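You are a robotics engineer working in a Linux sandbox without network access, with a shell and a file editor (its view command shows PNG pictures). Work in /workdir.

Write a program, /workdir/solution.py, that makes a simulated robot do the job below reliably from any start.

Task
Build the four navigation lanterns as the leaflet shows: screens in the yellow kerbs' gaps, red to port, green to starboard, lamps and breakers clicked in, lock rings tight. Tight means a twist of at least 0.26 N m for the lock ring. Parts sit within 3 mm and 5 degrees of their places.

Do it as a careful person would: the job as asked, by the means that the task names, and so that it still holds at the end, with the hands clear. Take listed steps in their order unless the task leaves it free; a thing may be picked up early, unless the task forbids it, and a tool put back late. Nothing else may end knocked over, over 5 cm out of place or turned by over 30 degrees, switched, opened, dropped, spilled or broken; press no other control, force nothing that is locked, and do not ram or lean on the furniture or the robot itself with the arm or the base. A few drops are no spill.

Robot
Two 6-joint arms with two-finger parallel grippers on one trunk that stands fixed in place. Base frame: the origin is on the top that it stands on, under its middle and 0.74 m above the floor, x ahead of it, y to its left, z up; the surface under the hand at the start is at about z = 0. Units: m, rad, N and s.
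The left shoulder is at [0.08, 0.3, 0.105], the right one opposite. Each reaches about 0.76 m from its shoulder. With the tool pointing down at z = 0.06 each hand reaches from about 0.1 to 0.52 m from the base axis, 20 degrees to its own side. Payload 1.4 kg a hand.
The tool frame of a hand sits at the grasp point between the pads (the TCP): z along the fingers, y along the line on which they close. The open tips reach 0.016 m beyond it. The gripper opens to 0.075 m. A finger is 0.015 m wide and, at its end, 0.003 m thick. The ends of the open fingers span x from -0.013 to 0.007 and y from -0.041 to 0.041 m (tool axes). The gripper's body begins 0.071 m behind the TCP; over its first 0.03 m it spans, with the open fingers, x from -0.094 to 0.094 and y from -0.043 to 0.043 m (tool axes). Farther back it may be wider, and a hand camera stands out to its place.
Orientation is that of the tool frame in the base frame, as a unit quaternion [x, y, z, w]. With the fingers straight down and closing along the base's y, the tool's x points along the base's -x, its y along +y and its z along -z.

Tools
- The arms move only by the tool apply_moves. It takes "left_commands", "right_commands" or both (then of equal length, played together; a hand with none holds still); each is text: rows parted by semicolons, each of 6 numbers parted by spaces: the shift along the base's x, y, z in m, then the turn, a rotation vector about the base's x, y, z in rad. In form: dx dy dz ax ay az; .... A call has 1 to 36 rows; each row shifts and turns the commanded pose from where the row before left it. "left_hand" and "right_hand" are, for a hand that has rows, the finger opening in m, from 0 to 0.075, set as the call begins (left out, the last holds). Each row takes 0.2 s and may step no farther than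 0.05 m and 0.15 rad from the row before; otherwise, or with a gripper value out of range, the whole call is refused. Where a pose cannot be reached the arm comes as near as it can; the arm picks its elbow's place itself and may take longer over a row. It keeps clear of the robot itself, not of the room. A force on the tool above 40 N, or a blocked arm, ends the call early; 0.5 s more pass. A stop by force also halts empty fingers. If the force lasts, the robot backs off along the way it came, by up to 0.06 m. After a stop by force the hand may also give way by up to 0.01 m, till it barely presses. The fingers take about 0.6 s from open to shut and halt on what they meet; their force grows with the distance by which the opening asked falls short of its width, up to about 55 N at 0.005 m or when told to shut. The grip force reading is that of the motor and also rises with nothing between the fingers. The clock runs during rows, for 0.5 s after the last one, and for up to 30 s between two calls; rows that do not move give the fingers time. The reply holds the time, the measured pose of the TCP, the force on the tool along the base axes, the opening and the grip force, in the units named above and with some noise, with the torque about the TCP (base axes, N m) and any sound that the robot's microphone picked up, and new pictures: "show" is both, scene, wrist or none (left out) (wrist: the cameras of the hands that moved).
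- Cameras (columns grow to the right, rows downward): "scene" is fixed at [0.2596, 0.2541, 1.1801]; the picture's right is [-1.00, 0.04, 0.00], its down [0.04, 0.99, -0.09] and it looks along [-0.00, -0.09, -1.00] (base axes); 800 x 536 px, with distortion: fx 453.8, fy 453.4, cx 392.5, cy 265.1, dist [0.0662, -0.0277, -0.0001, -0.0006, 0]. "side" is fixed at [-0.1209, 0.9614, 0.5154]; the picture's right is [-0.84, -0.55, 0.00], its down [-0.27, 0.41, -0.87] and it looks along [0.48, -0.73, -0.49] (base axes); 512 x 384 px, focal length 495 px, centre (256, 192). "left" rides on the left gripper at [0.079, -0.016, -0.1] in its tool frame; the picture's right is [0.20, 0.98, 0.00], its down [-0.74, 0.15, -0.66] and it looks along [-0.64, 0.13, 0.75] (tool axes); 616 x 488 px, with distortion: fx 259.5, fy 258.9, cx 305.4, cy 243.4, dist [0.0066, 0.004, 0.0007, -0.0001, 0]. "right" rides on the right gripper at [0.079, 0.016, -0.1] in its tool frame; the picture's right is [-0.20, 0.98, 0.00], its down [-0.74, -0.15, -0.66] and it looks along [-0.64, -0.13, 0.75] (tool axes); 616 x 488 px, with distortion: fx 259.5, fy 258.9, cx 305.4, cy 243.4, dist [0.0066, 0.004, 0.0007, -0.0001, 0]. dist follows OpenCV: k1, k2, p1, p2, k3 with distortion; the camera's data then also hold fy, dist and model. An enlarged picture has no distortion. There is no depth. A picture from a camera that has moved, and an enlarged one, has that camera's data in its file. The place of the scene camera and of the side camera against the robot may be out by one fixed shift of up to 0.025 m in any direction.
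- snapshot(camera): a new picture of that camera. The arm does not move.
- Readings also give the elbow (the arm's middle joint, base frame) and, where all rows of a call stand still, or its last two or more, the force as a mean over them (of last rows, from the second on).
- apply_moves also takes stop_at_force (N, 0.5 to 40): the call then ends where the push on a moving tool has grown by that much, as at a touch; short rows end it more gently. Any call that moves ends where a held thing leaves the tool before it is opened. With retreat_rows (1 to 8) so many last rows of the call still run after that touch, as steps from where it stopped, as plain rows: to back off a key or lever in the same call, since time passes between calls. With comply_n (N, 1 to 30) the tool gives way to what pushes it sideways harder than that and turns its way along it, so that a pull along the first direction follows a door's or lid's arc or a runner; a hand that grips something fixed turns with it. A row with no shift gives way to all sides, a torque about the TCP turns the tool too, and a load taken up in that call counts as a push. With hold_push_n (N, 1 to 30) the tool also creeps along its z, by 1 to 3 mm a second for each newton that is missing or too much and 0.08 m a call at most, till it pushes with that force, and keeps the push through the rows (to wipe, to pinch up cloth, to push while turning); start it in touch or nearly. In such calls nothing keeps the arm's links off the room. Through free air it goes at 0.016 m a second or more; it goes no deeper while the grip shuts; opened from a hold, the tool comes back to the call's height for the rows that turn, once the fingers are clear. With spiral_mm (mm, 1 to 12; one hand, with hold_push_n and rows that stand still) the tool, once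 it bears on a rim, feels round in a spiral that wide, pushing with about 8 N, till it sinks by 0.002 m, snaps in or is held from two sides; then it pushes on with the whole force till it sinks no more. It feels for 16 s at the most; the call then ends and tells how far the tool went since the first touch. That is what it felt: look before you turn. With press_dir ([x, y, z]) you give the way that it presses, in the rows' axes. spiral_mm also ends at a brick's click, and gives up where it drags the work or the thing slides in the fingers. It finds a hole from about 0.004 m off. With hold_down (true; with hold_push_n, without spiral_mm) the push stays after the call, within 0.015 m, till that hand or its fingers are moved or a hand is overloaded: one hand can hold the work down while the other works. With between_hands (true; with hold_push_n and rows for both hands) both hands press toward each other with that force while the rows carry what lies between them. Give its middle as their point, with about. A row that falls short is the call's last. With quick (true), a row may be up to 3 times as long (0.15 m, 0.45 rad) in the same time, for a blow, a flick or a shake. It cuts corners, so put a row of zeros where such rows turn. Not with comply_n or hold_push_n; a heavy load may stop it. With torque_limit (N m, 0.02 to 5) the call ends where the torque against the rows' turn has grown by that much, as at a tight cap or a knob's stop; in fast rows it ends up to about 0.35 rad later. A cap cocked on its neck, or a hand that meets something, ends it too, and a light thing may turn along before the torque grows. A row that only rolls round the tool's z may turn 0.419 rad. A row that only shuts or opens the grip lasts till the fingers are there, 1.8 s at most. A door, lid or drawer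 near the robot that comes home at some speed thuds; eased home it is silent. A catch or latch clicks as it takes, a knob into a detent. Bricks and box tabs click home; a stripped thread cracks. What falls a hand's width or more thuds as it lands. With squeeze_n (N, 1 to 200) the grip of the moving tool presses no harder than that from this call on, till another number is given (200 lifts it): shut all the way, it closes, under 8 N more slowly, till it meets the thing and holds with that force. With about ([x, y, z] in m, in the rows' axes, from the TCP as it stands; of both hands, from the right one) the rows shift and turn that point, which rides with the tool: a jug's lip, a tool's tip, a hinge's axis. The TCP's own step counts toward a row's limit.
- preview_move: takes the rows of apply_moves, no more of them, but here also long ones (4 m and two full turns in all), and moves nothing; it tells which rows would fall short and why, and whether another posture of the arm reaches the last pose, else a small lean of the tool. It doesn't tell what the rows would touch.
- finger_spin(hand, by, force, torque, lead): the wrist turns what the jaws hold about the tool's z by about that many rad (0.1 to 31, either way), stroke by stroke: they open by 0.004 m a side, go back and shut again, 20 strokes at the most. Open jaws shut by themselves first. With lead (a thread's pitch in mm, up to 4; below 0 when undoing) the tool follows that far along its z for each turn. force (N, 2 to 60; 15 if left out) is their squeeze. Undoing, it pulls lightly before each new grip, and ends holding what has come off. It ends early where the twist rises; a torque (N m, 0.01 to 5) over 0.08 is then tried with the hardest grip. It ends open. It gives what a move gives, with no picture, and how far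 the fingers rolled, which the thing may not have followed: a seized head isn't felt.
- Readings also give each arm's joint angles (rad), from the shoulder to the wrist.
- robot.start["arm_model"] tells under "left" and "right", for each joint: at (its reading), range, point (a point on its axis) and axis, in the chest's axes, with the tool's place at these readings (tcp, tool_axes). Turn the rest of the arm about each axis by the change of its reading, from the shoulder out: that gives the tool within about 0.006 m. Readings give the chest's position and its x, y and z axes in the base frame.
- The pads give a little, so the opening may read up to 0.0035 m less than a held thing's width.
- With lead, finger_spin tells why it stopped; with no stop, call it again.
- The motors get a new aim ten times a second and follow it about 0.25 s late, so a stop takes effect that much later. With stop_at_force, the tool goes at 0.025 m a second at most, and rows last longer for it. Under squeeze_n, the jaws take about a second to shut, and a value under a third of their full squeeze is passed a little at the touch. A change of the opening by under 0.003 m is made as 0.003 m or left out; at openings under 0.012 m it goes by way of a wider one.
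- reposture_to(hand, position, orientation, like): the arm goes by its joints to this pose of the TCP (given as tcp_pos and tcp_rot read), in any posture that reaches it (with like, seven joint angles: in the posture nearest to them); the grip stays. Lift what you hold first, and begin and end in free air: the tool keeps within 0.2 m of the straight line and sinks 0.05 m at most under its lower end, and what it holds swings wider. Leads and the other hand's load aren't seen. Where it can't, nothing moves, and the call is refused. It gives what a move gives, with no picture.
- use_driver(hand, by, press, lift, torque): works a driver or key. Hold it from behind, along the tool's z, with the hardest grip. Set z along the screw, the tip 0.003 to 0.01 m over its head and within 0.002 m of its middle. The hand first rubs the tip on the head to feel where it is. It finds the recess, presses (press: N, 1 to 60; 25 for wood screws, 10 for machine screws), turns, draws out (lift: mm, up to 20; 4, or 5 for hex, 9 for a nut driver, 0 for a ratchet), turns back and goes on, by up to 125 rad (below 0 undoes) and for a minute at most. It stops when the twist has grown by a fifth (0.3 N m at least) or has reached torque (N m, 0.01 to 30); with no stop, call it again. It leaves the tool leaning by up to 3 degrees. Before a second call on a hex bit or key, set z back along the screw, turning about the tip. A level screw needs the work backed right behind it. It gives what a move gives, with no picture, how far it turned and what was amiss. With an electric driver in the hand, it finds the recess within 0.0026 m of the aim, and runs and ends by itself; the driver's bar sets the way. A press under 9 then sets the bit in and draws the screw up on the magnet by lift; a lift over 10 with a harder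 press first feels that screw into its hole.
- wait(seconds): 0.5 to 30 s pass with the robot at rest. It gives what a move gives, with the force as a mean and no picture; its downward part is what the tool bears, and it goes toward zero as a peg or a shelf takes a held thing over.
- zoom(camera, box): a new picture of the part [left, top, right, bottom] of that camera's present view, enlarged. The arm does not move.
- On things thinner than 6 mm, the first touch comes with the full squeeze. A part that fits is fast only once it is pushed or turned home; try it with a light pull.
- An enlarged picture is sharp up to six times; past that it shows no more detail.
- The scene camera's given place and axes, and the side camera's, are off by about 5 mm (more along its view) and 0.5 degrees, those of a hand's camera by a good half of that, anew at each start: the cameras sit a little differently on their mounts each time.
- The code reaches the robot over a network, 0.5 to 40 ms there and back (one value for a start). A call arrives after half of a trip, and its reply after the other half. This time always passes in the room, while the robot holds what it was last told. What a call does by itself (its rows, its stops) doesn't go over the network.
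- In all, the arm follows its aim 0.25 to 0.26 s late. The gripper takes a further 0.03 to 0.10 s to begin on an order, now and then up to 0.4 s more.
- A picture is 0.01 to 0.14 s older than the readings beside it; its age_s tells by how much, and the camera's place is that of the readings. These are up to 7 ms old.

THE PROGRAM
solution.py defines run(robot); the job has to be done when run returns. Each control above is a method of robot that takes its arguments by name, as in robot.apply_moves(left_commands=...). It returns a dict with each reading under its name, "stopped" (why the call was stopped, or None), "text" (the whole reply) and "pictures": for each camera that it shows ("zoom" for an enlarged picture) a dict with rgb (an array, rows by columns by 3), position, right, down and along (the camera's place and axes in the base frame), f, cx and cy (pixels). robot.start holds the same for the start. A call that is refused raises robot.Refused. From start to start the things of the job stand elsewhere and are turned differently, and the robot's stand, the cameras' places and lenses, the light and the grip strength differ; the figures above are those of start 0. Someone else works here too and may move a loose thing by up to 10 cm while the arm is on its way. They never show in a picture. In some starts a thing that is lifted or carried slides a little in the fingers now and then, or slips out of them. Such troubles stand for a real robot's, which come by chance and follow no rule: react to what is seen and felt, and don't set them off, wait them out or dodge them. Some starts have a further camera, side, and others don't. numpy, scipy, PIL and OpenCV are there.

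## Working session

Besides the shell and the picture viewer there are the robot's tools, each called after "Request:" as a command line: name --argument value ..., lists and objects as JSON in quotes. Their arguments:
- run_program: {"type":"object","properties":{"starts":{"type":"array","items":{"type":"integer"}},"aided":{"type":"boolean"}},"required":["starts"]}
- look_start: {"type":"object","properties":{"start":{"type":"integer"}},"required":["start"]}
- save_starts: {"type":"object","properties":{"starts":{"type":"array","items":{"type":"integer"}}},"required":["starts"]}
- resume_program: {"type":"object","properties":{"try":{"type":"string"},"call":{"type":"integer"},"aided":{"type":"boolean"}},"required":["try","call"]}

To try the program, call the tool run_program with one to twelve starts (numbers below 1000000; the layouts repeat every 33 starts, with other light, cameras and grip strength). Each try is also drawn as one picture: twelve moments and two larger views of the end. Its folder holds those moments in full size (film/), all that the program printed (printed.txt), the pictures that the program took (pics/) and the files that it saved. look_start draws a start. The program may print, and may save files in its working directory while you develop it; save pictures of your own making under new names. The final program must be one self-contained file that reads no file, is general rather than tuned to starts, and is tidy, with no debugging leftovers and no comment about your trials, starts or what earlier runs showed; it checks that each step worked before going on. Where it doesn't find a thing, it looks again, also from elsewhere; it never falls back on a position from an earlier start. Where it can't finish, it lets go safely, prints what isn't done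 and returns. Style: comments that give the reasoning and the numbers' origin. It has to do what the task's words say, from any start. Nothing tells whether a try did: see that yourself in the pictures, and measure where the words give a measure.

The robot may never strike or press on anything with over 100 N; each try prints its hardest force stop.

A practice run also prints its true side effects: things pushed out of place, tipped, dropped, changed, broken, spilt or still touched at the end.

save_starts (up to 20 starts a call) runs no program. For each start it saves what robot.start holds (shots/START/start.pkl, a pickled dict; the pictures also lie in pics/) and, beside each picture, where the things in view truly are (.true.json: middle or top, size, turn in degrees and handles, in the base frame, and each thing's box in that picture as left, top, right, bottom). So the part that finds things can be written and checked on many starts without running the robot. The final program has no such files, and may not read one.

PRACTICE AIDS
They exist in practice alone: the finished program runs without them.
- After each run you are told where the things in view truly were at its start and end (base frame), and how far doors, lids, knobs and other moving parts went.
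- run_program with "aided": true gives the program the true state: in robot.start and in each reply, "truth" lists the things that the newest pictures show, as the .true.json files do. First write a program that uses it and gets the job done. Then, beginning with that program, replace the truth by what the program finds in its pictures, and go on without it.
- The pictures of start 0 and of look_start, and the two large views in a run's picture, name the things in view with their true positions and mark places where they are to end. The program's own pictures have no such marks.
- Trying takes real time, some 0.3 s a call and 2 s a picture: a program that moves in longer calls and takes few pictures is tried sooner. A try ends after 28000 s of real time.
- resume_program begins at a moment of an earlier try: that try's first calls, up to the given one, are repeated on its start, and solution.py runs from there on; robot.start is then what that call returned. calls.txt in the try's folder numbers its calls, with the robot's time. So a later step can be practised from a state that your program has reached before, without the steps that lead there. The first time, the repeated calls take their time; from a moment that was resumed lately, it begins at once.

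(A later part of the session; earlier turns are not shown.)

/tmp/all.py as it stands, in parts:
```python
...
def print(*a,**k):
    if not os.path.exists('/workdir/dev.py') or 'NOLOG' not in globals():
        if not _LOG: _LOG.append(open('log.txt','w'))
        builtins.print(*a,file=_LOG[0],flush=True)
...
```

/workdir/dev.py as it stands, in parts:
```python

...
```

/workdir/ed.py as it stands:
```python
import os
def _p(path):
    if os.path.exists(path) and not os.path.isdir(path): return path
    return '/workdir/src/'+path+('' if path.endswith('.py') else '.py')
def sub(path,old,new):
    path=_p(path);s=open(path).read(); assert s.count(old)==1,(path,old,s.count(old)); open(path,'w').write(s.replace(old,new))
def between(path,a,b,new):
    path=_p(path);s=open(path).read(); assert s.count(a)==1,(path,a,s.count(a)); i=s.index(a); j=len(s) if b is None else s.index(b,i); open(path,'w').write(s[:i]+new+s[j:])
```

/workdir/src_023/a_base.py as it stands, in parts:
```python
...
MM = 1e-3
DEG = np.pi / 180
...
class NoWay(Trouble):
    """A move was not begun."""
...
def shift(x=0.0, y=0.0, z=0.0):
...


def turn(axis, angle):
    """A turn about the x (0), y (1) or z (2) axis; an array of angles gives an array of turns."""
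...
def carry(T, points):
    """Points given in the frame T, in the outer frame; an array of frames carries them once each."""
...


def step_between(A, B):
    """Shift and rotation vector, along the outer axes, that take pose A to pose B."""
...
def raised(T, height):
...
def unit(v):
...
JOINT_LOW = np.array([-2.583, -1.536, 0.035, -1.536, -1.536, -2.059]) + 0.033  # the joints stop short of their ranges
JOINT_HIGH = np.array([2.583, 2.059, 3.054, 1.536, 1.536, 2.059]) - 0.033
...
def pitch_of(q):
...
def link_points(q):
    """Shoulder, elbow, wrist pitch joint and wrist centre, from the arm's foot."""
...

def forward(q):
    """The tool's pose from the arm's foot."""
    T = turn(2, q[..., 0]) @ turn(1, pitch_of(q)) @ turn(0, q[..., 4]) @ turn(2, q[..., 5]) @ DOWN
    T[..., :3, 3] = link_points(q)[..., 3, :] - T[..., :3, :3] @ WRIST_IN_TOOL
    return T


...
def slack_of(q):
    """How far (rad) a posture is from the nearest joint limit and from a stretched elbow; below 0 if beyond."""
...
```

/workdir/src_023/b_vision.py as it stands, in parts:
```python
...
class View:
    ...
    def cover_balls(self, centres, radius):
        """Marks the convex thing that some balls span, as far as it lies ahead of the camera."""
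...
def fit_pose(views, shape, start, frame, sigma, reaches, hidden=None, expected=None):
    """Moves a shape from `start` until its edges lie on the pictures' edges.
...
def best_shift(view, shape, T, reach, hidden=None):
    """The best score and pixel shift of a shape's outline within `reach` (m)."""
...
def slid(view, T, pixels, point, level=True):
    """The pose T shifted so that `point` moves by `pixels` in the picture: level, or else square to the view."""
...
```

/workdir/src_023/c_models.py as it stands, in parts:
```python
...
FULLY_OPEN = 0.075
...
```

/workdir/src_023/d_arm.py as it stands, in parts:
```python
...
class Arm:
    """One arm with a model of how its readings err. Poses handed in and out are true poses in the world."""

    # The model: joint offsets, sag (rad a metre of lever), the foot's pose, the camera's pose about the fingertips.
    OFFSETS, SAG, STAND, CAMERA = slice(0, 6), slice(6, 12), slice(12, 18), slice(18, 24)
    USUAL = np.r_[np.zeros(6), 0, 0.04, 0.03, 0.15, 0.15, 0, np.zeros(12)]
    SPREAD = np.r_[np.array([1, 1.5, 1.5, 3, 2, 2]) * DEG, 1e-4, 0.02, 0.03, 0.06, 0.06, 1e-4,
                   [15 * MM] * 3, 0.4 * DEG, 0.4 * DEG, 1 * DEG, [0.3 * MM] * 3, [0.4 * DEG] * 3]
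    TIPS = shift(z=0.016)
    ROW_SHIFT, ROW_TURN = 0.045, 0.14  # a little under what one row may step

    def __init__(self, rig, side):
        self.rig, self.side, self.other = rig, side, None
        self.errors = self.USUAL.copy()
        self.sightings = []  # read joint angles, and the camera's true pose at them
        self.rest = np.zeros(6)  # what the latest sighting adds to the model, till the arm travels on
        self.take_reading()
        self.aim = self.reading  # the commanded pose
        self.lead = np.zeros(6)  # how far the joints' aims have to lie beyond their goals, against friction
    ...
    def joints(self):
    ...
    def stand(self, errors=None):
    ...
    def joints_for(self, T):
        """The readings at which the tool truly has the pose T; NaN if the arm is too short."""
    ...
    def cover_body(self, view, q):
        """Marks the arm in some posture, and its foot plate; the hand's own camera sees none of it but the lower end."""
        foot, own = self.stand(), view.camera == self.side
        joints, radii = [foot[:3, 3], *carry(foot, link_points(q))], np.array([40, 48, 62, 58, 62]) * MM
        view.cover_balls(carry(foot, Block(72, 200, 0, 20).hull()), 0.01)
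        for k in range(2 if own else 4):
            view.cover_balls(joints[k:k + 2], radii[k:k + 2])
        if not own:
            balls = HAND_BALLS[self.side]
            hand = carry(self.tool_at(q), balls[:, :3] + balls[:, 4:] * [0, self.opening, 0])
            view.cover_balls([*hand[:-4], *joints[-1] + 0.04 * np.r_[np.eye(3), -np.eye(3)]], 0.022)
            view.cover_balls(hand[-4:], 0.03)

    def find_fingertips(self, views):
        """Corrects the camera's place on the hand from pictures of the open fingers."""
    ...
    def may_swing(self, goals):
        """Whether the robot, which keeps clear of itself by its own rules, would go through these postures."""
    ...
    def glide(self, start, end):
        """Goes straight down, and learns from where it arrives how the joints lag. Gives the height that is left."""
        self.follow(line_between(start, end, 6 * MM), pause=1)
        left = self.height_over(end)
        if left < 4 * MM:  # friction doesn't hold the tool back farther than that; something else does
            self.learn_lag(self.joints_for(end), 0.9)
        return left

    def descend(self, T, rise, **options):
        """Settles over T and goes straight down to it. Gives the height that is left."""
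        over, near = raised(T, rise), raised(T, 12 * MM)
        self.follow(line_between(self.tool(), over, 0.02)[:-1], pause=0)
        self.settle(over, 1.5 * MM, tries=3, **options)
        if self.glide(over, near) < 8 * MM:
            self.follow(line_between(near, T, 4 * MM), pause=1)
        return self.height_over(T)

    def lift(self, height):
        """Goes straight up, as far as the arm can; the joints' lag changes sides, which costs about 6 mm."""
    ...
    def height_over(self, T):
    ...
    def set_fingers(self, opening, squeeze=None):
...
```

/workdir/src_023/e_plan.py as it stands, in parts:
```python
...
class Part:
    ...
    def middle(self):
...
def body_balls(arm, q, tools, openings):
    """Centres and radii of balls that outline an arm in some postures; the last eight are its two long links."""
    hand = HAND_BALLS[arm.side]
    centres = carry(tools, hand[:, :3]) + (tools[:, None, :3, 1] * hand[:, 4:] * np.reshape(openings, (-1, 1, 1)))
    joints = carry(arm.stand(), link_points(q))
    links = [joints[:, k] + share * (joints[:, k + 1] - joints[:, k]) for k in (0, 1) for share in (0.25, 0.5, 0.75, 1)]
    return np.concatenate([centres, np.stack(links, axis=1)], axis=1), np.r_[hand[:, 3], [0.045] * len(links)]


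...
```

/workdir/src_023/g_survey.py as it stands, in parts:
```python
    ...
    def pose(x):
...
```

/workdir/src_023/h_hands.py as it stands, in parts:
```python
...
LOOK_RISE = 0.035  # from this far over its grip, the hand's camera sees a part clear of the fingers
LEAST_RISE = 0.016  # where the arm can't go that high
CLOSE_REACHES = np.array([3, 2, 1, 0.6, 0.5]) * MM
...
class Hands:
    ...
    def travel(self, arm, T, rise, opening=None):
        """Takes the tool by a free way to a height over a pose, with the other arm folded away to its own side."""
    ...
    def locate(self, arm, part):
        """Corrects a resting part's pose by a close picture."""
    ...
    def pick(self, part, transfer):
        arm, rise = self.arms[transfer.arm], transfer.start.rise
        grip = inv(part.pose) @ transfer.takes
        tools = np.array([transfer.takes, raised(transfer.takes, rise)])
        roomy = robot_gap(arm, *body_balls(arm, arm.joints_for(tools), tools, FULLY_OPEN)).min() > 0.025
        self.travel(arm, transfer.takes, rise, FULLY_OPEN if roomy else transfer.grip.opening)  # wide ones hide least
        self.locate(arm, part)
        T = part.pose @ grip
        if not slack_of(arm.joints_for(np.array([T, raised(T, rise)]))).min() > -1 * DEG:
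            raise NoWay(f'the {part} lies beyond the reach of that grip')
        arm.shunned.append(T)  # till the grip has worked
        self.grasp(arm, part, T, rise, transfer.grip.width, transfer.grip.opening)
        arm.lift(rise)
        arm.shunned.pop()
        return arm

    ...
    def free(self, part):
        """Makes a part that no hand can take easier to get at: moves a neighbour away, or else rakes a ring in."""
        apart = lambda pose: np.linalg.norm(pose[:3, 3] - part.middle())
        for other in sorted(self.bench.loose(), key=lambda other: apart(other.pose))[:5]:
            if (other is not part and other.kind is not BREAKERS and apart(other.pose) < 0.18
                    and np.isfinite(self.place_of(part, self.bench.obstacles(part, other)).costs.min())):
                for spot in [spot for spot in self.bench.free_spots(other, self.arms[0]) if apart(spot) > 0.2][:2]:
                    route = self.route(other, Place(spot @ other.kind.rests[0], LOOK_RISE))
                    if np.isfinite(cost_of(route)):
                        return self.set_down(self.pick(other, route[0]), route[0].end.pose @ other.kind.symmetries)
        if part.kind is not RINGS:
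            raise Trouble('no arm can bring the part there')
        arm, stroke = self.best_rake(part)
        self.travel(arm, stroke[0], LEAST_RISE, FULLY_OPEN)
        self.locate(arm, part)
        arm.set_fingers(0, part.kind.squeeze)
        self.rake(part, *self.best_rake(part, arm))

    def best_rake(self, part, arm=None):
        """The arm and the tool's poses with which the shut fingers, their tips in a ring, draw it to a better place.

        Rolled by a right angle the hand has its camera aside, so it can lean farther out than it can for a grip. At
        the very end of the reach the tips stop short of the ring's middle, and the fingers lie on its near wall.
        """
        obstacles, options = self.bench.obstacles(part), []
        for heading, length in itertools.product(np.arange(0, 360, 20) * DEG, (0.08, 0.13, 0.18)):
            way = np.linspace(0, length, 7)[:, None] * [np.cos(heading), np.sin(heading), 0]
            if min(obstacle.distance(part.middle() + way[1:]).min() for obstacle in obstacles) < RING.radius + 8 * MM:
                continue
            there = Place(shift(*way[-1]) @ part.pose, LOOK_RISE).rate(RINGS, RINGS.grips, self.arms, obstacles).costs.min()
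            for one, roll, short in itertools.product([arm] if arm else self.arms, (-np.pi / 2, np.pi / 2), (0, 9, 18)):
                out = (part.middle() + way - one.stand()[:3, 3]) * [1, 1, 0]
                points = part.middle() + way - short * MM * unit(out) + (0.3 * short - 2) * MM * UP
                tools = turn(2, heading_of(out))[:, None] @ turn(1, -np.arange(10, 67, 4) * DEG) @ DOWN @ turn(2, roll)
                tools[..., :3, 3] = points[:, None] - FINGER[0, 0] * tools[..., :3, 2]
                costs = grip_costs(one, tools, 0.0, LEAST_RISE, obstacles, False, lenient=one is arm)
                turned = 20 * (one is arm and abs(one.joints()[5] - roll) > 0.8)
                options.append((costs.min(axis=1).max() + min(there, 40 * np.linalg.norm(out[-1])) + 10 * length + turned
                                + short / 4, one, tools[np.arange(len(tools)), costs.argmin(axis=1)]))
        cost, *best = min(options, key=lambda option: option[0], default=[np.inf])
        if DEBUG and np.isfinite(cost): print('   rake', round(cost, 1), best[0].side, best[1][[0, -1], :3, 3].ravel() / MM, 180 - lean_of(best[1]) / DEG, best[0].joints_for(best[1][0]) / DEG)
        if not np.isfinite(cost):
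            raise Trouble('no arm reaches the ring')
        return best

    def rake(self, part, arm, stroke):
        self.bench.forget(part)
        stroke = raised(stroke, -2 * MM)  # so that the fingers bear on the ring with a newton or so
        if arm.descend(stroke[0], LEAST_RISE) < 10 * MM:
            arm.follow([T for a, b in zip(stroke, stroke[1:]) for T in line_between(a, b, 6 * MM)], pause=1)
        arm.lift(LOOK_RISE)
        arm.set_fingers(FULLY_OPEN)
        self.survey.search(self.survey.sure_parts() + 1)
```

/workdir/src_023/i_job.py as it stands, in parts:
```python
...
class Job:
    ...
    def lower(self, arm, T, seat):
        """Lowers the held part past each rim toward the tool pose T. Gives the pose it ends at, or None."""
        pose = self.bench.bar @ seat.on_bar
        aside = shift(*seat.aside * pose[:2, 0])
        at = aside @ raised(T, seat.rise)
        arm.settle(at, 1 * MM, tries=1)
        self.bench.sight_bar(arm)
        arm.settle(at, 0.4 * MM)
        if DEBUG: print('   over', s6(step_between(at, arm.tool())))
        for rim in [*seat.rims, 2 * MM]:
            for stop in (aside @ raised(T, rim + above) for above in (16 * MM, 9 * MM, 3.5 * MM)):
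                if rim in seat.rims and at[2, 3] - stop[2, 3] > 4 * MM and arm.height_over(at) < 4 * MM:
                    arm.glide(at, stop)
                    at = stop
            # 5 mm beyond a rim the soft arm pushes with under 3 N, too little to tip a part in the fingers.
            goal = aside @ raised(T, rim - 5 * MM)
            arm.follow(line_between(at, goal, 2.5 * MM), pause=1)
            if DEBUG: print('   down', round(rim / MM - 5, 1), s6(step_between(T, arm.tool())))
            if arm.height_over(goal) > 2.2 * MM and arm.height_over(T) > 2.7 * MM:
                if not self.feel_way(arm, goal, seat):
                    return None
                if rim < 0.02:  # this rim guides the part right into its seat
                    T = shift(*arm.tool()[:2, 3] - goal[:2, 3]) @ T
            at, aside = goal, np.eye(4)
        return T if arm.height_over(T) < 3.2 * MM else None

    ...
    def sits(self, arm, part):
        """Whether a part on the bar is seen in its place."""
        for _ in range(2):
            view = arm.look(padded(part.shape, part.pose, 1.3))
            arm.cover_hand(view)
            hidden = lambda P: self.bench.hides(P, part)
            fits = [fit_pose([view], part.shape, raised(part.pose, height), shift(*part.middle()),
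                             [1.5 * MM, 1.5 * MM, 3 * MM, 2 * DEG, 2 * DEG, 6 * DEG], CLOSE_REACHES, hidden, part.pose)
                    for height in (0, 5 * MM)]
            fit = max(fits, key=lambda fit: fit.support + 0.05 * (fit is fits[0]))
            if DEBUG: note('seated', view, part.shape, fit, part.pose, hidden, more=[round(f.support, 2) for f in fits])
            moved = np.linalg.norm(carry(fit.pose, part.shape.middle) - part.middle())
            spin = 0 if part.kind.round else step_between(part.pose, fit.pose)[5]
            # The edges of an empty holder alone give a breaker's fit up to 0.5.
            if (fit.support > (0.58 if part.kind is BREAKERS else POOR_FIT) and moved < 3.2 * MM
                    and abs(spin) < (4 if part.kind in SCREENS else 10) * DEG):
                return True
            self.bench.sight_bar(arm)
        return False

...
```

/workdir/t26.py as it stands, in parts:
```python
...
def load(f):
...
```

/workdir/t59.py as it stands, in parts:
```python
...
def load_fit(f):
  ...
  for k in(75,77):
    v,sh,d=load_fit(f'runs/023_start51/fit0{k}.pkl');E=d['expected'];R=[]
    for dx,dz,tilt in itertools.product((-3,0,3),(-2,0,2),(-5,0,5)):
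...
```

```bash
cd /workdir && cat > e1.py <<'EOF'
from ed import *
# 1. lag
sub('d_arm',"        if left < 4 * MM:  # friction doesn't hold the tool back farther than that; something else does\n",
            "        if left < self.MOST_LAG:\n")
sub('d_arm',"        if self.glide(over, near) < 8 * MM:\n","        if self.glide(over, near) < self.MOST_LAG:\n")
sub('d_arm',"    ROW_SHIFT, ROW_TURN = 0.045, 0.14  # a little under what one row may step\n",
"    ROW_SHIFT, ROW_TURN = 0.045, 0.14  # a little under what one row may step\n"
"    MOST_LAG = 9 * MM  # friction doesn't hold the tool back farther than this; something else does\n")
sub('i_job',"and arm.height_over(at) < 4 * MM:","and arm.height_over(at) < arm.MOST_LAG:")
sub('h_hands',"""        if not slack_of(arm.joints_for(np.array([T, raised(T, rise)]))).min() > -1 * DEG:
            raise NoWay(f'the {part} lies beyond the reach of that grip')
        arm.shunned.append(T)  # till the grip has worked
""","""        way = arm.joints_for(np.array([raised(T, rise), T]))
        if not slack_of(way).min() > -1 * DEG:
            raise NoWay(f'the {part} lies beyond the reach of that grip')
        arm.shunned.append(T)  # till the grip has worked
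        if not arm.may_swing(np.clip(way, JOINT_LOW, JOINT_HIGH)):
            raise NoWay(f'the {part} lies too close to the robot for that grip')
""")
# 2. rake
sub('h_hands',"""        arm, stroke = self.best_rake(part)
        self.travel(arm, stroke[0], LEAST_RISE, FULLY_OPEN)
        self.locate(arm, part)
        arm.set_fingers(0, part.kind.squeeze)
        self.rake(part, *self.best_rake(part, arm))
""","""        arm, stroke = self.best_rake(part)
        self.travel(arm, stroke[0], LEAST_RISE, 0.0)
        self.locate(arm, part)
        self.rake(part, *self.best_rake(part, arm))
""")
sub('h_hands',"""        the very end of the reach the tips stop short of the ring's middle, and the fingers lie on its near wall.
        \"\"\"
        obstacles, options = self.bench.obstacles(part), []
""","""        the very end of the reach the tips stop short of the ring's middle, and the fingers lie on its near wall.
        An `arm` that is already over the ring keeps its roll.
        \"\"\"
        obstacles, options = self.bench.obstacles(part), []
        arms, rolls = ([arm], np.sign(arm.joints()[5:]) * np.pi / 2) if arm else (self.arms, (-np.pi / 2, np.pi / 2))
""")
sub('h_hands',"itertools.product([arm] if arm else self.arms, (-np.pi / 2, np.pi / 2), (0, 9, 18))","itertools.product(arms, rolls, (0, 9, 18))")
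sub('h_hands',"""                turned = 20 * (one is arm and abs(one.joints()[5] - roll) > 0.8)
                options.append((costs.min(axis=1).max() + min(there, 40 * np.linalg.norm(out[-1])) + 10 * length + turned
                                + short / 4, one, tools[np.arange(len(tools)), costs.argmin(axis=1)]))
""","""                cost = costs.min(axis=1).max() + min(there, 40 * np.linalg.norm(out[-1])) + 10 * length + short / 4
                options.append((cost, one, tools[np.arange(len(tools)), costs.argmin(axis=1)]))
""")
sub('h_hands',"""        arm.lift(LOOK_RISE)
        arm.set_fingers(FULLY_OPEN)
        self.survey.search""","""        arm.lift(LOOK_RISE)
        self.survey.search""")
# 3. wrist motor
sub('a_base',"def forward(q):","""def wrist_motor(q):
    \"\"\"The middle of the tilt joint's motor, a block of 30 mm radius that stands out from the wrist centre.\"\"\"
    outward = (turn(2, q[..., 0]) @ turn(1, pitch_of(q)))[..., :3, 0]
    return link_points(q)[..., 3, :] + 0.062 * outward


def forward(q):""")
sub('e_plan',"""    return np.concatenate([centres, np.stack(links, axis=1)], axis=1), np.r_[hand[:, 3], [0.045] * len(links)]
""","""    others = np.stack([carry(arm.stand(), wrist_motor(q)), *links], axis=1)
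    return np.concatenate([centres, others], axis=1), np.r_[hand[:, 3], 0.03, [0.045] * len(links)]
""")
sub('d_arm',"""            view.cover_balls(hand[-4:], 0.03)
""","""            view.cover_balls(hand[-4:], 0.03)
            view.cover_balls([joints[-1], carry(foot, wrist_motor(q))], 0.035)
""")
# 4. sits
sub('i_job',"""            fits = [fit_pose([view], part.shape, raised(part.pose, height), shift(*part.middle()),
                             [1.5 * MM, 1.5 * MM, 3 * MM, 2 * DEG, 2 * DEG, 6 * DEG], CLOSE_REACHES, hidden, part.pose)
                    for height in (0, 5 * MM)]
""","""            aside = slid(view, part.pose, best_shift(view, part.shape, part.pose, 5 * MM, hidden)[1], part.middle(), False)
            fits = [fit_pose([view], part.shape, start, shift(*part.middle()),
                             [1.5 * MM, 1.5 * MM, 3 * MM, 2 * DEG, 2 * DEG, 6 * DEG], CLOSE_REACHES, hidden, part.pose)
                    for start in (part.pose, raised(part.pose, 5 * MM), aside)]
""")
EOF
PYTHONPATH=. python e1.py && cat > t60.py <<'EOF'
from t59 import *
import re
# check the third start of sits on all saved 'seated' pictures
R=[]
for f in sorted(glob.glob('runs/02[13]_*/fit*_seated.jpg')):
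    v,sh,d=load_fit(f.replace('_seated.jpg','.pkl'));E=d['expected'];m=carry(E,sh.middle)
    A=slid(v,E,best_shift(v,sh,E,5*MM)[1],m,False)
    F=[fit_pose([v],sh,T,shift(*m),[1.5*MM,1.5*MM,3*MM,2*DEG,2*DEG,6*DEG],CLOSE_REACHES,None,E) for T in(E,raised(E,5*MM),A)]
    mv=[np.linalg.norm(carry(x.pose,sh.middle)-m)/MM for x in F]
    o=max(range(2),key=lambda k:F[k].support+.05*(k==0));n=max(range(3),key=lambda k:F[k].support+.05*(k==0))
    if o!=n or mv[n]>2.8 or F[n].support<.5: print(f,d['shape'],[round(x.support,2) for x in F],np.array(mv),o,n)
    R.append(mv[n])
print(len(R),np.percentile(R,[50,90,99]))
EOF
time python t60.py
```

```text
runs/021_start101/fit069_seated.jpg LAMP [0.77, 0.76, 0.8] [3.3 3.6 0.6] 0 0
runs/021_start101/fit076_seated.jpg WIDE_SCREEN [0.56, 0.58, 0.94] [2.1 3.8 2.4] 0 2
runs/021_start101/fit128_seated.jpg RING [0.48, 0.49, 0.47] [1.6 2.9 1.6] 0 0
runs/021_start101/fit156_seated.jpg RING [0.47, 0.51, 0.49] [1.3 0.9 0.5] 0 0
runs/021_start102/fit149_seated.jpg LENS [0.84, 0.91, 0.91] [1.9 1.7 1.7] 1 2
runs/021_start102/fit173_seated.jpg RING [0.53, 0.61, 0.48] [0.6 3.5 0.9] 1 1
runs/021_start104/fit164_seated.jpg LENS [0.78, 0.94, 0.94] [1.8 2.2 2.2] 1 2
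runs/021_start104/fit188_seated.jpg RING [0.51, 0.64, 0.52] [1.2 2.9 1.7] 1 1
runs/021_start107/fit054_seated.jpg LAMP [0.78, 0.83, 0.86] [4.3 1.5 0.4] 1 2
runs/021_start107/fit071_seated.jpg WIDE_SCREEN [0.78, 0.8, 0.89] [3.2 3.2 3.1] 0 2
runs/021_start107/fit073_seated.jpg WIDE_SCREEN [0.8, 0.82, 0.9] [1.9 1.9 2.0] 0 2
runs/021_start107/fit079_seated.jpg WIDE_SCREEN [0.85, 0.81, 0.91] [2.8 2.8 2.6] 0 2
runs/021_start107/fit089_seated.jpg NARROW_SCREEN [0.68, 0.7, 0.98] [1.7 4.2 2.9] 0 2
runs/021_start107/fit091_seated.jpg NARROW_SCREEN [0.71, 0.73, 0.99] [1.3 4.1 2.3] 0 2
runs/021_start107/fit115_seated.jpg LENS [0.51, 0.86, 0.87] [3.4 2.8 2.8] 1 2
runs/021_start108/fit077_seated.jpg NARROW_SCREEN [0.65, 0.67, 0.99] [1.2 1.8 2.1] 0 2
runs/021_start108/fit115_seated.jpg RING [0.48, 0.48, 0.48] [1.9 1.9 1.9] 0 0
runs/021_start108/fit117_seated.jpg RING [0.46, 0.48, 0.47] [1.5 1.4 1.5] 0 0
runs/021_start108/fit137_seated.jpg RING [0.5, 0.51, 0.51] [1.7 1.7 1.8] 0 0
runs/021_start108/fit164_seated.jpg BREAKER [0.73, 0.75, 0.73] [3.1 3.4 3.1] 0 0
runs/021_start110/fit078_seated.jpg NARROW_SCREEN [0.62, 0.68, 0.95] [0.8 2.8 2.1] 1 2
runs/021_start110/fit086_seated.jpg MEDIUM_SCREEN [0.77, 0.78, 0.89] [1.2 1.4 2.0] 0 2
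runs/021_start110/fit092_seated.jpg WIDE_SCREEN [0.61, 0.58, 0.88] [2.6 3.8 2.3] 0 2
runs/021_start110/fit184_seated.jpg BREAKER [0.75, 0.55, 0.8] [1.2 4.4 2.2] 0 2
runs/021_start78/fit101_seated.jpg LENS [0.69, 0.54, 0.89] [0.9 2.4 2.2] 0 2
runs/021_start78/fit113_seated.jpg LENS [0.78, 0.64, 0.89] [3.1 1.8 2.6] 0 2
runs/021_start78/fit120_seated.jpg LENS [0.82, 0.39, 0.94] [2.5 3.1 1.9] 0 2
runs/021_start78/fit126_seated.jpg RING [0.49, 0.5, 0.5] [1.8 1.6 1.7] 0 0
runs/021_start78/fit128_seated.jpg RING [0.46, 0.47, 0.5] [2.0 2.0 1.8] 0 0
runs/021_start78/fit134_seated.jpg RING [0.52, 0.51, 0.55] [2.8 3.2 2.9] 0 0
runs/021_start78/fit172_seated.jpg BREAKER [0.89, 0.62, 0.89] [ 3.2 10.1  3.2] 0 0
runs/021_start80/fit035_seated.jpg LAMP [0.69, 0.73, 0.84] [6.4 3.1 0.7] 0 2
runs/021_start80/fit138_seated.jpg RING [0.53, 0.61, 0.53] [0.4 3.7 0.4] 1 1
runs/021_start80/fit170_seated.jpg BREAKER [0.78, 0.82, 0.74] [3.3 3.4 1.9] 0 0
runs/021_start80/fit192_seated.jpg BREAKER [0.39, 0.33, 0.39] [0.4 6.5 0.4] 0 0
runs/021_start81/fit089_seated.jpg LENS [0.66, 0.52, 0.84] [2.4 4.2 1.6] 0 2
runs/021_start81/fit095_seated.jpg LENS [0.73, 0.52, 0.9] [1.1 2.3 2.2] 0 2
runs/021_start81/fit123_seated.jpg RING [0.48, 0.49, 0.47] [1.8 1.9 1.8] 0 0
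runs/021_start82/fit053_seated.jpg LAMP [0.77, 0.82, 0.77] [3.4 0.5 3.5] 0 0
runs/021_start82/fit089_seated.jpg WIDE_SCREEN [0.76, 0.54, 0.85] [2.2 6.1 1.5] 0 2
runs/021_start82/fit111_seated.jpg LENS [0.67, 0.42, 0.84] [2.9 3.5 1.3] 0 2
runs/021_start82/fit180_seated.jpg BREAKER [0.76, 0.64, 0.78] [2.9 7.7 2.8] 0 0
runs/021_start83/fit077_seated.jpg NARROW_SCREEN [0.43, 0.27, 0.97] [2.7 3.2 3.6] 0 2
runs/021_start83/fit079_seated.jpg NARROW_SCREEN [0.54, 0.7, 0.97] [2.0 4.1 3.3] 1 2
runs/021_start83/fit085_seated.jpg NARROW_SCREEN [0.5, 0.64, 0.97] [2.2 3.3 3.1] 1 2
runs/021_start83/fit087_seated.jpg NARROW_SCREEN [0.4, 0.44, 0.96] [1.9 9.9 3.1] 0 2
runs/021_start83/fit107_seated.jpg WIDE_SCREEN [0.77, 0.77, 0.84] [1.9 1.9 0.8] 0 2
runs/021_start83/fit125_seated.jpg LENS [0.72, 0.44, 0.82] [1.9 3.6 1.0] 0 2
runs/021_start83/fit141_seated.jpg RING [0.47, 0.47, 0.47] [2.3 2.4 2.4] 0 0
runs/021_start83/fit143_seated.jpg RING [0.49, 0.48, 0.48] [3.0 2.9 3.1] 0 0
runs/021_start83/fit145_seated.jpg RING [0.47, 0.44, 0.44] [1.2 1.0 0.9] 0 0
runs/021_start83/fit151_seated.jpg RING [0.55, 0.61, 0.55] [1.3 3.6 1.3] 1 1
runs/021_start83/fit173_seated.jpg RING [0.46, 0.46, 0.47] [1.6 1.5 1.6] 0 0
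runs/021_start83/fit175_seated.jpg RING [0.47, 0.48, 0.47] [1.9 1.9 1.9] 0 0
runs/021_start85/fit252_seated.jpg NARROW_SCREEN [0.64, 0.46, 0.95] [2.6 4.9 3.3] 0 2
runs/021_start85/fit254_seated.jpg NARROW_SCREEN [0.65, 0.62, 0.96] [1.8 4.2 2.3] 0 2
runs/021_start85/fit276_seated.jpg WIDE_SCREEN [0.81, 0.81, 0.91] [1.6 1.6 1.6] 0 2
runs/021_start85/fit302_seated.jpg RING [0.5, 0.54, 0.52] [1.0 1.4 0.9] 0 0
runs/023_start41/fit098_seated.jpg LENS [0.55, 0.88, 0.89] [3.0 2.0 2.0] 1 2
runs/023_start41/fit122_seated.jpg RING [0.49, 0.49, 0.5] [1.7 1.9 1.8] 0 0
runs/023_start41/fit132_seated.jpg RING [0.55, 0.63, 0.46] [0.7 3.0 1.2] 1 1
runs/023_start41/fit138_seated.jpg RING [0.51, 0.57, 0.52] [1.2 5.5 1.2] 1 1
runs/023_start42/fit090_seated.jpg NARROW_SCREEN [0.71, 0.71, 0.99] [3.5 3.3 3.7] 0 2
runs/023_start42/fit092_seated.jpg NARROW_SCREEN [0.71, 0.72, 1.0] [2.7 5.0 3.7] 0 2
runs/023_start42/fit116_seated.jpg LENS [0.57, 0.89, 0.9] [2.9 3.3 3.3] 1 2
runs/023_start42/fit130_seated.jpg LENS [0.81, 0.66, 0.92] [1.1 2.4 1.0] 0 2
runs/023_start42/fit142_seated.jpg RING [0.5, 0.52, 0.51] [1.5 2.2 1.4] 0 0
runs/023_start42/fit176_seated.jpg RING [0.49, 0.49, 0.5] [1.6 1.7 1.1] 0 0
runs/023_start42/fit197_seated.jpg BREAKER [0.75, 0.63, 0.83] [1.2 6.6 0.8] 0 2
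runs/023_start47/fit045_seated.jpg LAMP [0.76, 0.61, 0.85] [1.1 7.4 0.8] 0 2
runs/023_start47/fit090_seated.jpg MEDIUM_SCREEN [0.64, 0.86, 0.86] [5.2 2.9 2.9] 1 1
runs/023_start47/fit202_seated.jpg BREAKER [0.4, 0.33, 0.4] [1.0 6.1 1.0] 0 0
runs/023_start48/fit069_seated.jpg NARROW_SCREEN [0.58, 0.26, 0.98] [2.7 1.2 5.3] 0 2
runs/023_start48/fit071_seated.jpg NARROW_SCREEN [0.61, 0.31, 0.97] [2.7 3.0 5.0] 0 2
runs/023_start48/fit107_seated.jpg RING [0.49, 0.47, 0.49] [1.5 1.5 1.5] 0 0
runs/023_start48/fit109_seated.jpg RING [0.49, 0.47, 0.48] [1.9 3.3 1.6] 0 0
runs/023_start48/fit115_seated.jpg RING [0.48, 0.49, 0.48] [1.6 1.8 1.6] 0 0
runs/023_start48/fit125_seated.jpg RING [0.49, 0.51, 0.48] [0.8 0.9 0.8] 0 0
runs/023_start48/fit152_seated.jpg BREAKER [0.71, 0.72, 0.71] [3.0 3.0 3.0] 0 0
runs/023_start51/fit075_seated.jpg NARROW_SCREEN [0.64, 0.68, 0.99] [2.1 3.8 2.6] 0 2
runs/023_start51/fit077_seated.jpg NARROW_SCREEN [0.6, 0.7, 0.99] [2.0 3.8 2.2] 1 2
runs/023_start51/fit107_seated.jpg LENS [0.68, 0.75, 0.75] [5.2 2.0 2.0] 1 2
runs/023_start51/fit147_seated.jpg RING [0.42, 0.43, 0.43] [3.1 3.1 3.2] 0 0
runs/023_start52/fit128_seated.jpg WIDE_SCREEN [0.8, 0.58, 0.77] [3.3 6.3 2.4] 0 0
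runs/023_start52/fit168_seated.jpg RING [0.5, 0.52, 0.48] [1.4 1.3 1.7] 0 0
runs/023_start52/fit178_seated.jpg RING [0.49, 0.56, 0.49] [1.2 4.2 1.2] 1 1
runs/023_start52/fit194_seated.jpg RING [0.5, 0.54, 0.5] [1.4 1.1 1.3] 0 0
runs/023_start53/fit302_seated.jpg RING [0.5, 0.5, 0.49] [1.0 1.2 1.0] 0 0
runs/023_start53/fit330_seated.jpg BREAKER [0.81, 0.65, 0.9] [2.2 7.8 1.8] 0 2
runs/023_start54/fit078_seated.jpg WIDE_SCREEN [0.68, 0.63, 0.94] [3.3 4.7 2.0] 0 2
runs/023_start54/fit086_seated.jpg NARROW_SCREEN [0.68, 0.68, 0.98] [3.2 3.1 3.3] 0 2
runs/023_start54/fit088_seated.jpg NARROW_SCREEN [0.7, 0.67, 0.98] [2.4 2.9 2.9] 0 2
runs/023_start54/fit159_seated.jpg RING [0.5, 0.5, 0.51] [2.0 1.9 2.0] 0 0
runs/023_start54/fit169_seated.jpg RING [0.56, 0.61, 0.57] [1.8 3.4 1.5] 1 1
runs/023_start55/fit123_seated.jpg RING [0.48, 0.49, 0.48] [1.4 1.4 1.3] 0 0
runs/023_start56/fit074_seated.jpg WIDE_SCREEN [0.73, 0.5, 0.79] [2.3 5.3 2.1] 0 2
runs/023_start56/fit082_seated.jpg NARROW_SCREEN [0.63, 0.63, 0.96] [1.7 2.4 2.6] 0 2
runs/023_start56/fit084_seated.jpg NARROW_SCREEN [0.64, 0.64, 0.94] [1.8 1.8 1.8] 0 2
runs/023_start56/fit118_seated.jpg LENS [0.83, 0.58, 0.91] [2.0 2.4 2.1] 0 2
runs/023_start56/fit146_seated.jpg RING [0.48, 0.48, 0.49] [1.9 2.0 1.8] 0 0
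runs/023_start56/fit148_seated.jpg RING [0.46, 0.47, 0.47] [1.1 1.2 1.1] 0 0
runs/023_start56/fit154_seated.jpg RING [0.49, 0.53, 0.5] [1.7 2.0 1.6] 0 0
runs/023_start56/fit164_seated.jpg RING [0.46, 0.47, 0.48] [2.2 2.2 2.2] 0 0
runs/023_start59/fit097_seated.jpg LENS [0.65, 0.87, 0.88] [2.6 2.5 2.5] 1 2
runs/023_start59/fit103_seated.jpg LENS [0.58, 0.83, 0.83] [6.9 2.4 2.4] 1 2
runs/023_start59/fit111_seated.jpg LENS [0.74, 0.56, 0.84] [3.5 1.0 2.9] 0 2
runs/023_start59/fit119_seated.jpg RING [0.45, 0.45, 0.46] [1.7 1.7 1.8] 0 0
runs/023_start59/fit121_seated.jpg RING [0.48, 0.49, 0.49] [1.7 1.6 1.5] 0 0
runs/023_start59/fit127_seated.jpg RING [0.5, 0.5, 0.5] [2.4 2.4 2.3] 0 0
runs/023_start59/fit129_seated.jpg RING [0.46, 0.56, 0.46] [1.5 4.7 1.4] 1 1
runs/023_start59/fit141_seated.jpg RING [0.49, 0.48, 0.51] [2.1 2.1 2.1] 0 0
runs/023_start61/fit108_seated.jpg LENS [0.52, 0.77, 0.78] [3.5 1.7 1.6] 1 2
runs/023_start61/fit126_seated.jpg RING [0.47, 0.47, 0.47] [2.0 2.1 2.1] 0 0
runs/023_start61/fit128_seated.jpg RING [0.44, 0.45, 0.47] [2.3 2.4 2.4] 0 0
runs/023_start61/fit152_seated.jpg RING [0.48, 0.52, 0.47] [1.2 1.1 1.2] 0 0
595 [1.4 2.5 3.7]
real	0m27.207s
user	0m25.405s
sys	0m1.775s
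```

```bash
cd /workdir && cat > t61.py <<'EOF'
from t59 import *
for f in sorted(glob.glob('runs/02[13]_*/fit*_seated.jpg')):
    d=pickle.load(open(f.replace('_seated.jpg','.pkl'),'rb'))
    if 'SCREEN' not in d['shape']: continue
    v,sh,d=load_fit(f.replace('_seated.jpg','.pkl'));E=d['expected'];m=carry(E,sh.middle)
    A=slid(v,E,best_shift(v,sh,E,5*MM)[1],m,False)
    F=[fit_pose([v],sh,T,shift(*m),[1.5*MM,1.5*MM,3*MM,2*DEG,2*DEG,6*DEG],CLOSE_REACHES,None,E) for T in(E,raised(E,5*MM),A)]
    x=max(F,key=lambda x:x.support+.05*(x is F[0]));U=E if E[2,2]>0 else E@turn(0,np.pi)
    mv=(carry(x.pose,sh.middle)-m)@U[:3,:3]/MM;r=step_between(E,x.pose)[3:]@U[:3,:3]/DEG
    if 'NARROW' in d['shape'] or np.linalg.norm(mv)>2.4 or abs(r[2])>3: print(f[5:-11],d['shape'][:4],round(x.support,2),mv,r,'ray',unit(m-v.pose[:3,3])@U[:3,:3])
EOF
time python t61.py
```

```text
021_start101/fit084 NARR 0.98 [1.1 1.1 0.2] [-0.1  0.5 -0.3] ray [-0.6 -0.1 -0.8]
021_start102/fit085 NARR 0.98 [0.1 0.9 0.9] [-0.0  0.4  0.0] ray [-0.4  0.1 -0.9]
021_start102/fit101 WIDE 0.85 [0.2 1.2 1.1] [-0.1  0.5  5.2] ray [ 0.4 -0.3 -0.9]
021_start102/fit103 WIDE 0.84 [0.2 0.4 0.9] [-0.1  0.3  4.8] ray [ 0.4 -0.3 -0.9]
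021_start102/fit113 WIDE 0.85 [1.1 0.8 1.6] [-0.1  0.4  5.5] ray [ 0.4 -0.3 -0.8]
021_start102/fit115 WIDE 0.87 [0.7 0.5 0.8] [0.0 0.5 5.5] ray [ 0.4 -0.3 -0.8]
021_start104/fit068 WIDE 0.77 [-0.1 -1.3  0.4] [ 0.2  0.2 -6.6] ray [ 0.6  0.4 -0.7]
021_start104/fit070 WIDE 0.75 [-0.7 -0.6  0.5] [ 0.1  0.2 -3.9] ray [ 0.6  0.4 -0.7]
021_start104/fit076 WIDE 0.84 [ 0.9 -0.8  0.9] [ 0.1  0.4 -6.9] ray [ 0.6  0.4 -0.7]
021_start104/fit078 WIDE 0.85 [ 0.7 -0.9  0.8] [ 0.2  0.4 -6.7] ray [ 0.6  0.4 -0.7]
021_start104/fit084 WIDE 0.8 [-0.3 -1.0  1.0] [ 0.2  0.3 -6.9] ray [ 0.6  0.4 -0.7]
021_start104/fit086 WIDE 0.77 [-0.6 -1.0  0.7] [ 0.2  0.3 -7.0] ray [ 0.6  0.4 -0.7]
021_start104/fit092 WIDE 0.83 [ 0.8 -0.6  0.7] [ 0.2  0.4 -6.8] ray [ 0.6  0.4 -0.7]
021_start104/fit094 WIDE 0.83 [ 0.3 -0.6  0.7] [ 0.3  0.2 -6.8] ray [ 0.6  0.4 -0.7]
021_start104/fit100 WIDE 0.82 [ 1.5 -0.5  0.7] [ 0.1  0.4 -6.5] ray [ 0.6  0.4 -0.7]
021_start104/fit102 WIDE 0.82 [ 1.1 -0.5  0.7] [ 0.1  0.3 -6.4] ray [ 0.6  0.4 -0.7]
021_start104/fit108 WIDE 0.77 [-0.3 -0.6  0.6] [ 0.2  0.3 -6.3] ray [ 0.6  0.4 -0.7]
021_start104/fit110 WIDE 0.78 [ 0.1 -0.4  0.5] [ 0.2  0.1 -4.4] ray [ 0.6  0.4 -0.7]
021_start104/fit118 NARR 0.98 [-0.6 -0.5  0.3] [-0.1  0.4  0.0] ray [-0.7  0.1 -0.7]
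021_start107/fit071 WIDE 0.89 [ 3.0 -0.6  0.6] [ 0.4  0.4 -0.0] ray [ 0.4  0.2 -0.9]
021_start107/fit079 WIDE 0.91 [ 2.4 -0.8  0.5] [ 0.2  0.5 -0.1] ray [ 0.4  0.2 -0.9]
021_start107/fit081 WIDE 0.86 [ 2.4 -0.0  0.2] [ 0.3  0.5 -0.0] ray [ 0.4  0.2 -0.9]
021_start107/fit089 NARR 0.98 [2.5 1.2 0.5] [ 0.0  0.5 -0.4] ray [-0.5 -0.1 -0.9]
021_start107/fit091 NARR 0.99 [2.1 0.9 0.2] [-0.0  0.4 -0.3] ray [-0.5 -0.1 -0.9]
021_start107/fit097 NARR 0.98 [-0.5 -0.8  0.6] [-0.1  0.6 -0.2] ray [-0.5 -0.1 -0.9]
021_start108/fit077 NARR 0.99 [2.0 0.5 0.4] [-0.1  0.4 -0.1] ray [-0.4 -0.1 -0.9]
021_start108/fit079 NARR 0.99 [ 0.9  0.9 -0.1] [ 0.0  0.4 -0.2] ray [-0.4 -0.1 -0.9]
021_start110/fit078 NARR 0.95 [2.0 0.5 0.1] [0.0 0.4 0.3] ray [-0.4 -0.1 -0.9]
021_start110/fit080 NARR 0.96 [ 1.2  0.4 -0.3] [0.1 0.4 0.1] ray [-0.4 -0.1 -0.9]
021_start78/fit079 NARR 0.96 [1.5 0.6 0.4] [-0.0  0.5 -0.2] ray [-0.5 -0.1 -0.9]
021_start78/fit081 NARR 0.97 [1.3 0.5 0.2] [-0.0  0.5 -0.2] ray [-0.5 -0.1 -0.9]
021_start80/fit086 NARR 0.96 [ 0.9 -0.1  0.3] [-0.0  0.3 -0.6] ray [-0.6 -0.1 -0.8]
021_start81/fit069 NARR 0.98 [ 0.1 -0.7  0.7] [-0.2  0.2  0.3] ray [-0.4  0.1 -0.9]
021_start82/fit077 NARR 0.93 [0.5 0.2 1.1] [-0.1  0.4  0.1] ray [-0.4  0.1 -0.9]
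021_start83/fit077 NARR 0.97 [2.6 2.5 0.5] [-0.1  0.3  0.4] ray [-0.5  0.1 -0.9]
021_start83/fit079 NARR 0.97 [2.5 2.0 0.1] [-0.0  0.4  0.5] ray [-0.5  0.1 -0.9]
021_start83/fit085 NARR 0.97 [2.3 2.1 0.6] [ 0.0  0.4 -0.0] ray [-0.4  0.1 -0.9]
021_start83/fit087 NARR 0.96 [2.0 2.3 0.3] [-0.0  0.4 -0.2] ray [-0.4  0.1 -0.9]
021_start83/fit093 NARR 0.97 [0.7 1.1 0.7] [-0.1  0.4 -0.1] ray [-0.4  0.1 -0.9]
021_start85/fit252 NARR 0.95 [3.2 0.7 0.2] [-0.0  0.2 -0.1] ray [-0.7 -0.1 -0.7]
021_start85/fit254 NARR 0.96 [2.3 0.6 0.1] [-0.0  0.4 -0.0] ray [-0.7 -0.1 -0.7]
021_start85/fit260 NARR 0.97 [ 0.7  0.5 -0.1] [ 0.0  0.3 -0.1] ray [-0.6 -0.1 -0.8]
023_start41/fit080 NARR 0.97 [0.3 0.9 0.5] [-0.1  0.5 -0.3] ray [-0.4 -0.1 -0.9]
023_start42/fit090 NARR 0.99 [3.6 0.9 0.6] [-0.0  0.3  0.2] ray [-0.4 -0.1 -0.9]
023_start42/fit092 NARR 1.0 [ 3.5  1.4 -0.2] [-0.0  0.4  0.1] ray [-0.4 -0.1 -0.9]
023_start42/fit098 NARR 0.99 [0.4 0.1 1.0] [-0.1  0.4 -0.4] ray [-0.4 -0.1 -0.9]
023_start47/fit082 NARR 1.0 [-0.6 -0.5  0.4] [-0.1  0.4  0.1] ray [-0.6 -0.0 -0.8]
023_start47/fit090 MEDI 0.86 [ 2.7 -0.3  1.0] [-0.0 -0.5 -0.2] ray [ 0.5 -0.0 -0.9]
023_start48/fit069 NARR 0.98 [5.2 0.9 0.0] [-0.1  0.1 -0.7] ray [-0.4  0.1 -0.9]
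023_start48/fit071 NARR 0.97 [ 4.9  1.1 -0.3] [-0.0  0.3 -0.7] ray [-0.4  0.1 -0.9]
023_start48/fit077 NARR 0.98 [0.7 0.0 1.0] [-0.1  0.2  0.1] ray [-0.4  0.1 -0.9]
023_start51/fit075 NARR 0.99 [1.8 1.8 0.4] [-0.0  0.5  0.0] ray [-0.5 -0.1 -0.9]
023_start51/fit077 NARR 0.99 [1.5 1.5 0.2] [-0.0  0.5  0.0] ray [-0.5 -0.1 -0.9]
023_start52/fit082 NARR 0.97 [1.3 0.9 0.3] [-0.1  0.5  0.1] ray [-0.7 -0.1 -0.7]
023_start52/fit098 WIDE 0.79 [-0.0  1.6  1.6] [0.0 0.7 6.4] ray [ 0.4 -0.2 -0.9]
023_start52/fit100 WIDE 0.75 [-0.4  0.7  1.1] [-0.0  0.4  6.6] ray [ 0.4 -0.2 -0.9]
023_start52/fit108 WIDE 0.75 [-1.0  1.9  1.1] [-0.2  0.3  6.3] ray [ 0.4 -0.2 -0.9]
023_start52/fit110 WIDE 0.8 [-0.9  1.1  1.1] [-0.2  0.2  6.3] ray [ 0.4 -0.2 -0.9]
023_start52/fit116 WIDE 0.79 [1.8 0.7 1.1] [-0.2  0.5  4.9] ray [ 0.4 -0.2 -0.9]
023_start52/fit118 WIDE 0.79 [ 1.4 -0.2  0.4] [-0.1  0.3  4.5] ray [ 0.4 -0.2 -0.9]
023_start52/fit128 WIDE 0.8 [-1.9  2.3  1.5] [-0.1  0.3  6.5] ray [ 0.4 -0.3 -0.9]
023_start53/fit118 NARR 0.98 [-0.2  0.3  1.0] [-0.0  0.3 -0.1] ray [-0.4  0.1 -0.9]
023_start54/fit086 NARR 0.98 [2.7 1.7 0.6] [-0.0  0.3 -0.0] ray [-0.4 -0.1 -0.9]
023_start54/fit088 NARR 0.98 [ 2.1  2.0 -0.1] [-0.0  0.5 -0.2] ray [-0.4 -0.1 -0.9]
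023_start54/fit094 NARR 0.98 [0.8 1.4 1.1] [-0.2  0.4 -0.6] ray [-0.4 -0.1 -0.9]
023_start55/fit077 NARR 0.97 [0.4 0.8 0.7] [ 0.0  0.4 -0.1] ray [-0.5  0.1 -0.9]
023_start56/fit082 NARR 0.96 [2.4 0.6 0.6] [-0.0  0.3  0.1] ray [-0.4 -0.1 -0.9]
023_start56/fit084 NARR 0.94 [ 1.6  0.8 -0.1] [ 0.0  0.4 -0.1] ray [-0.4 -0.1 -0.9]
023_start56/fit090 NARR 0.95 [-0.2  0.1  0.6] [-0.1  0.3 -0.1] ray [-0.4 -0.1 -0.9]
023_start59/fit081 NARR 0.95 [-0.2  1.2  0.3] [-0.1  0.3 -0.7] ray [-0.7  0.1 -0.7]
023_start61/fit081 NARR 1.0 [0.2 0.8 0.5] [-0.0  0.4 -0.9] ray [-0.4  0.0 -0.9]
real	0m7.251s
user	0m6.769s
sys	0m0.458s
```

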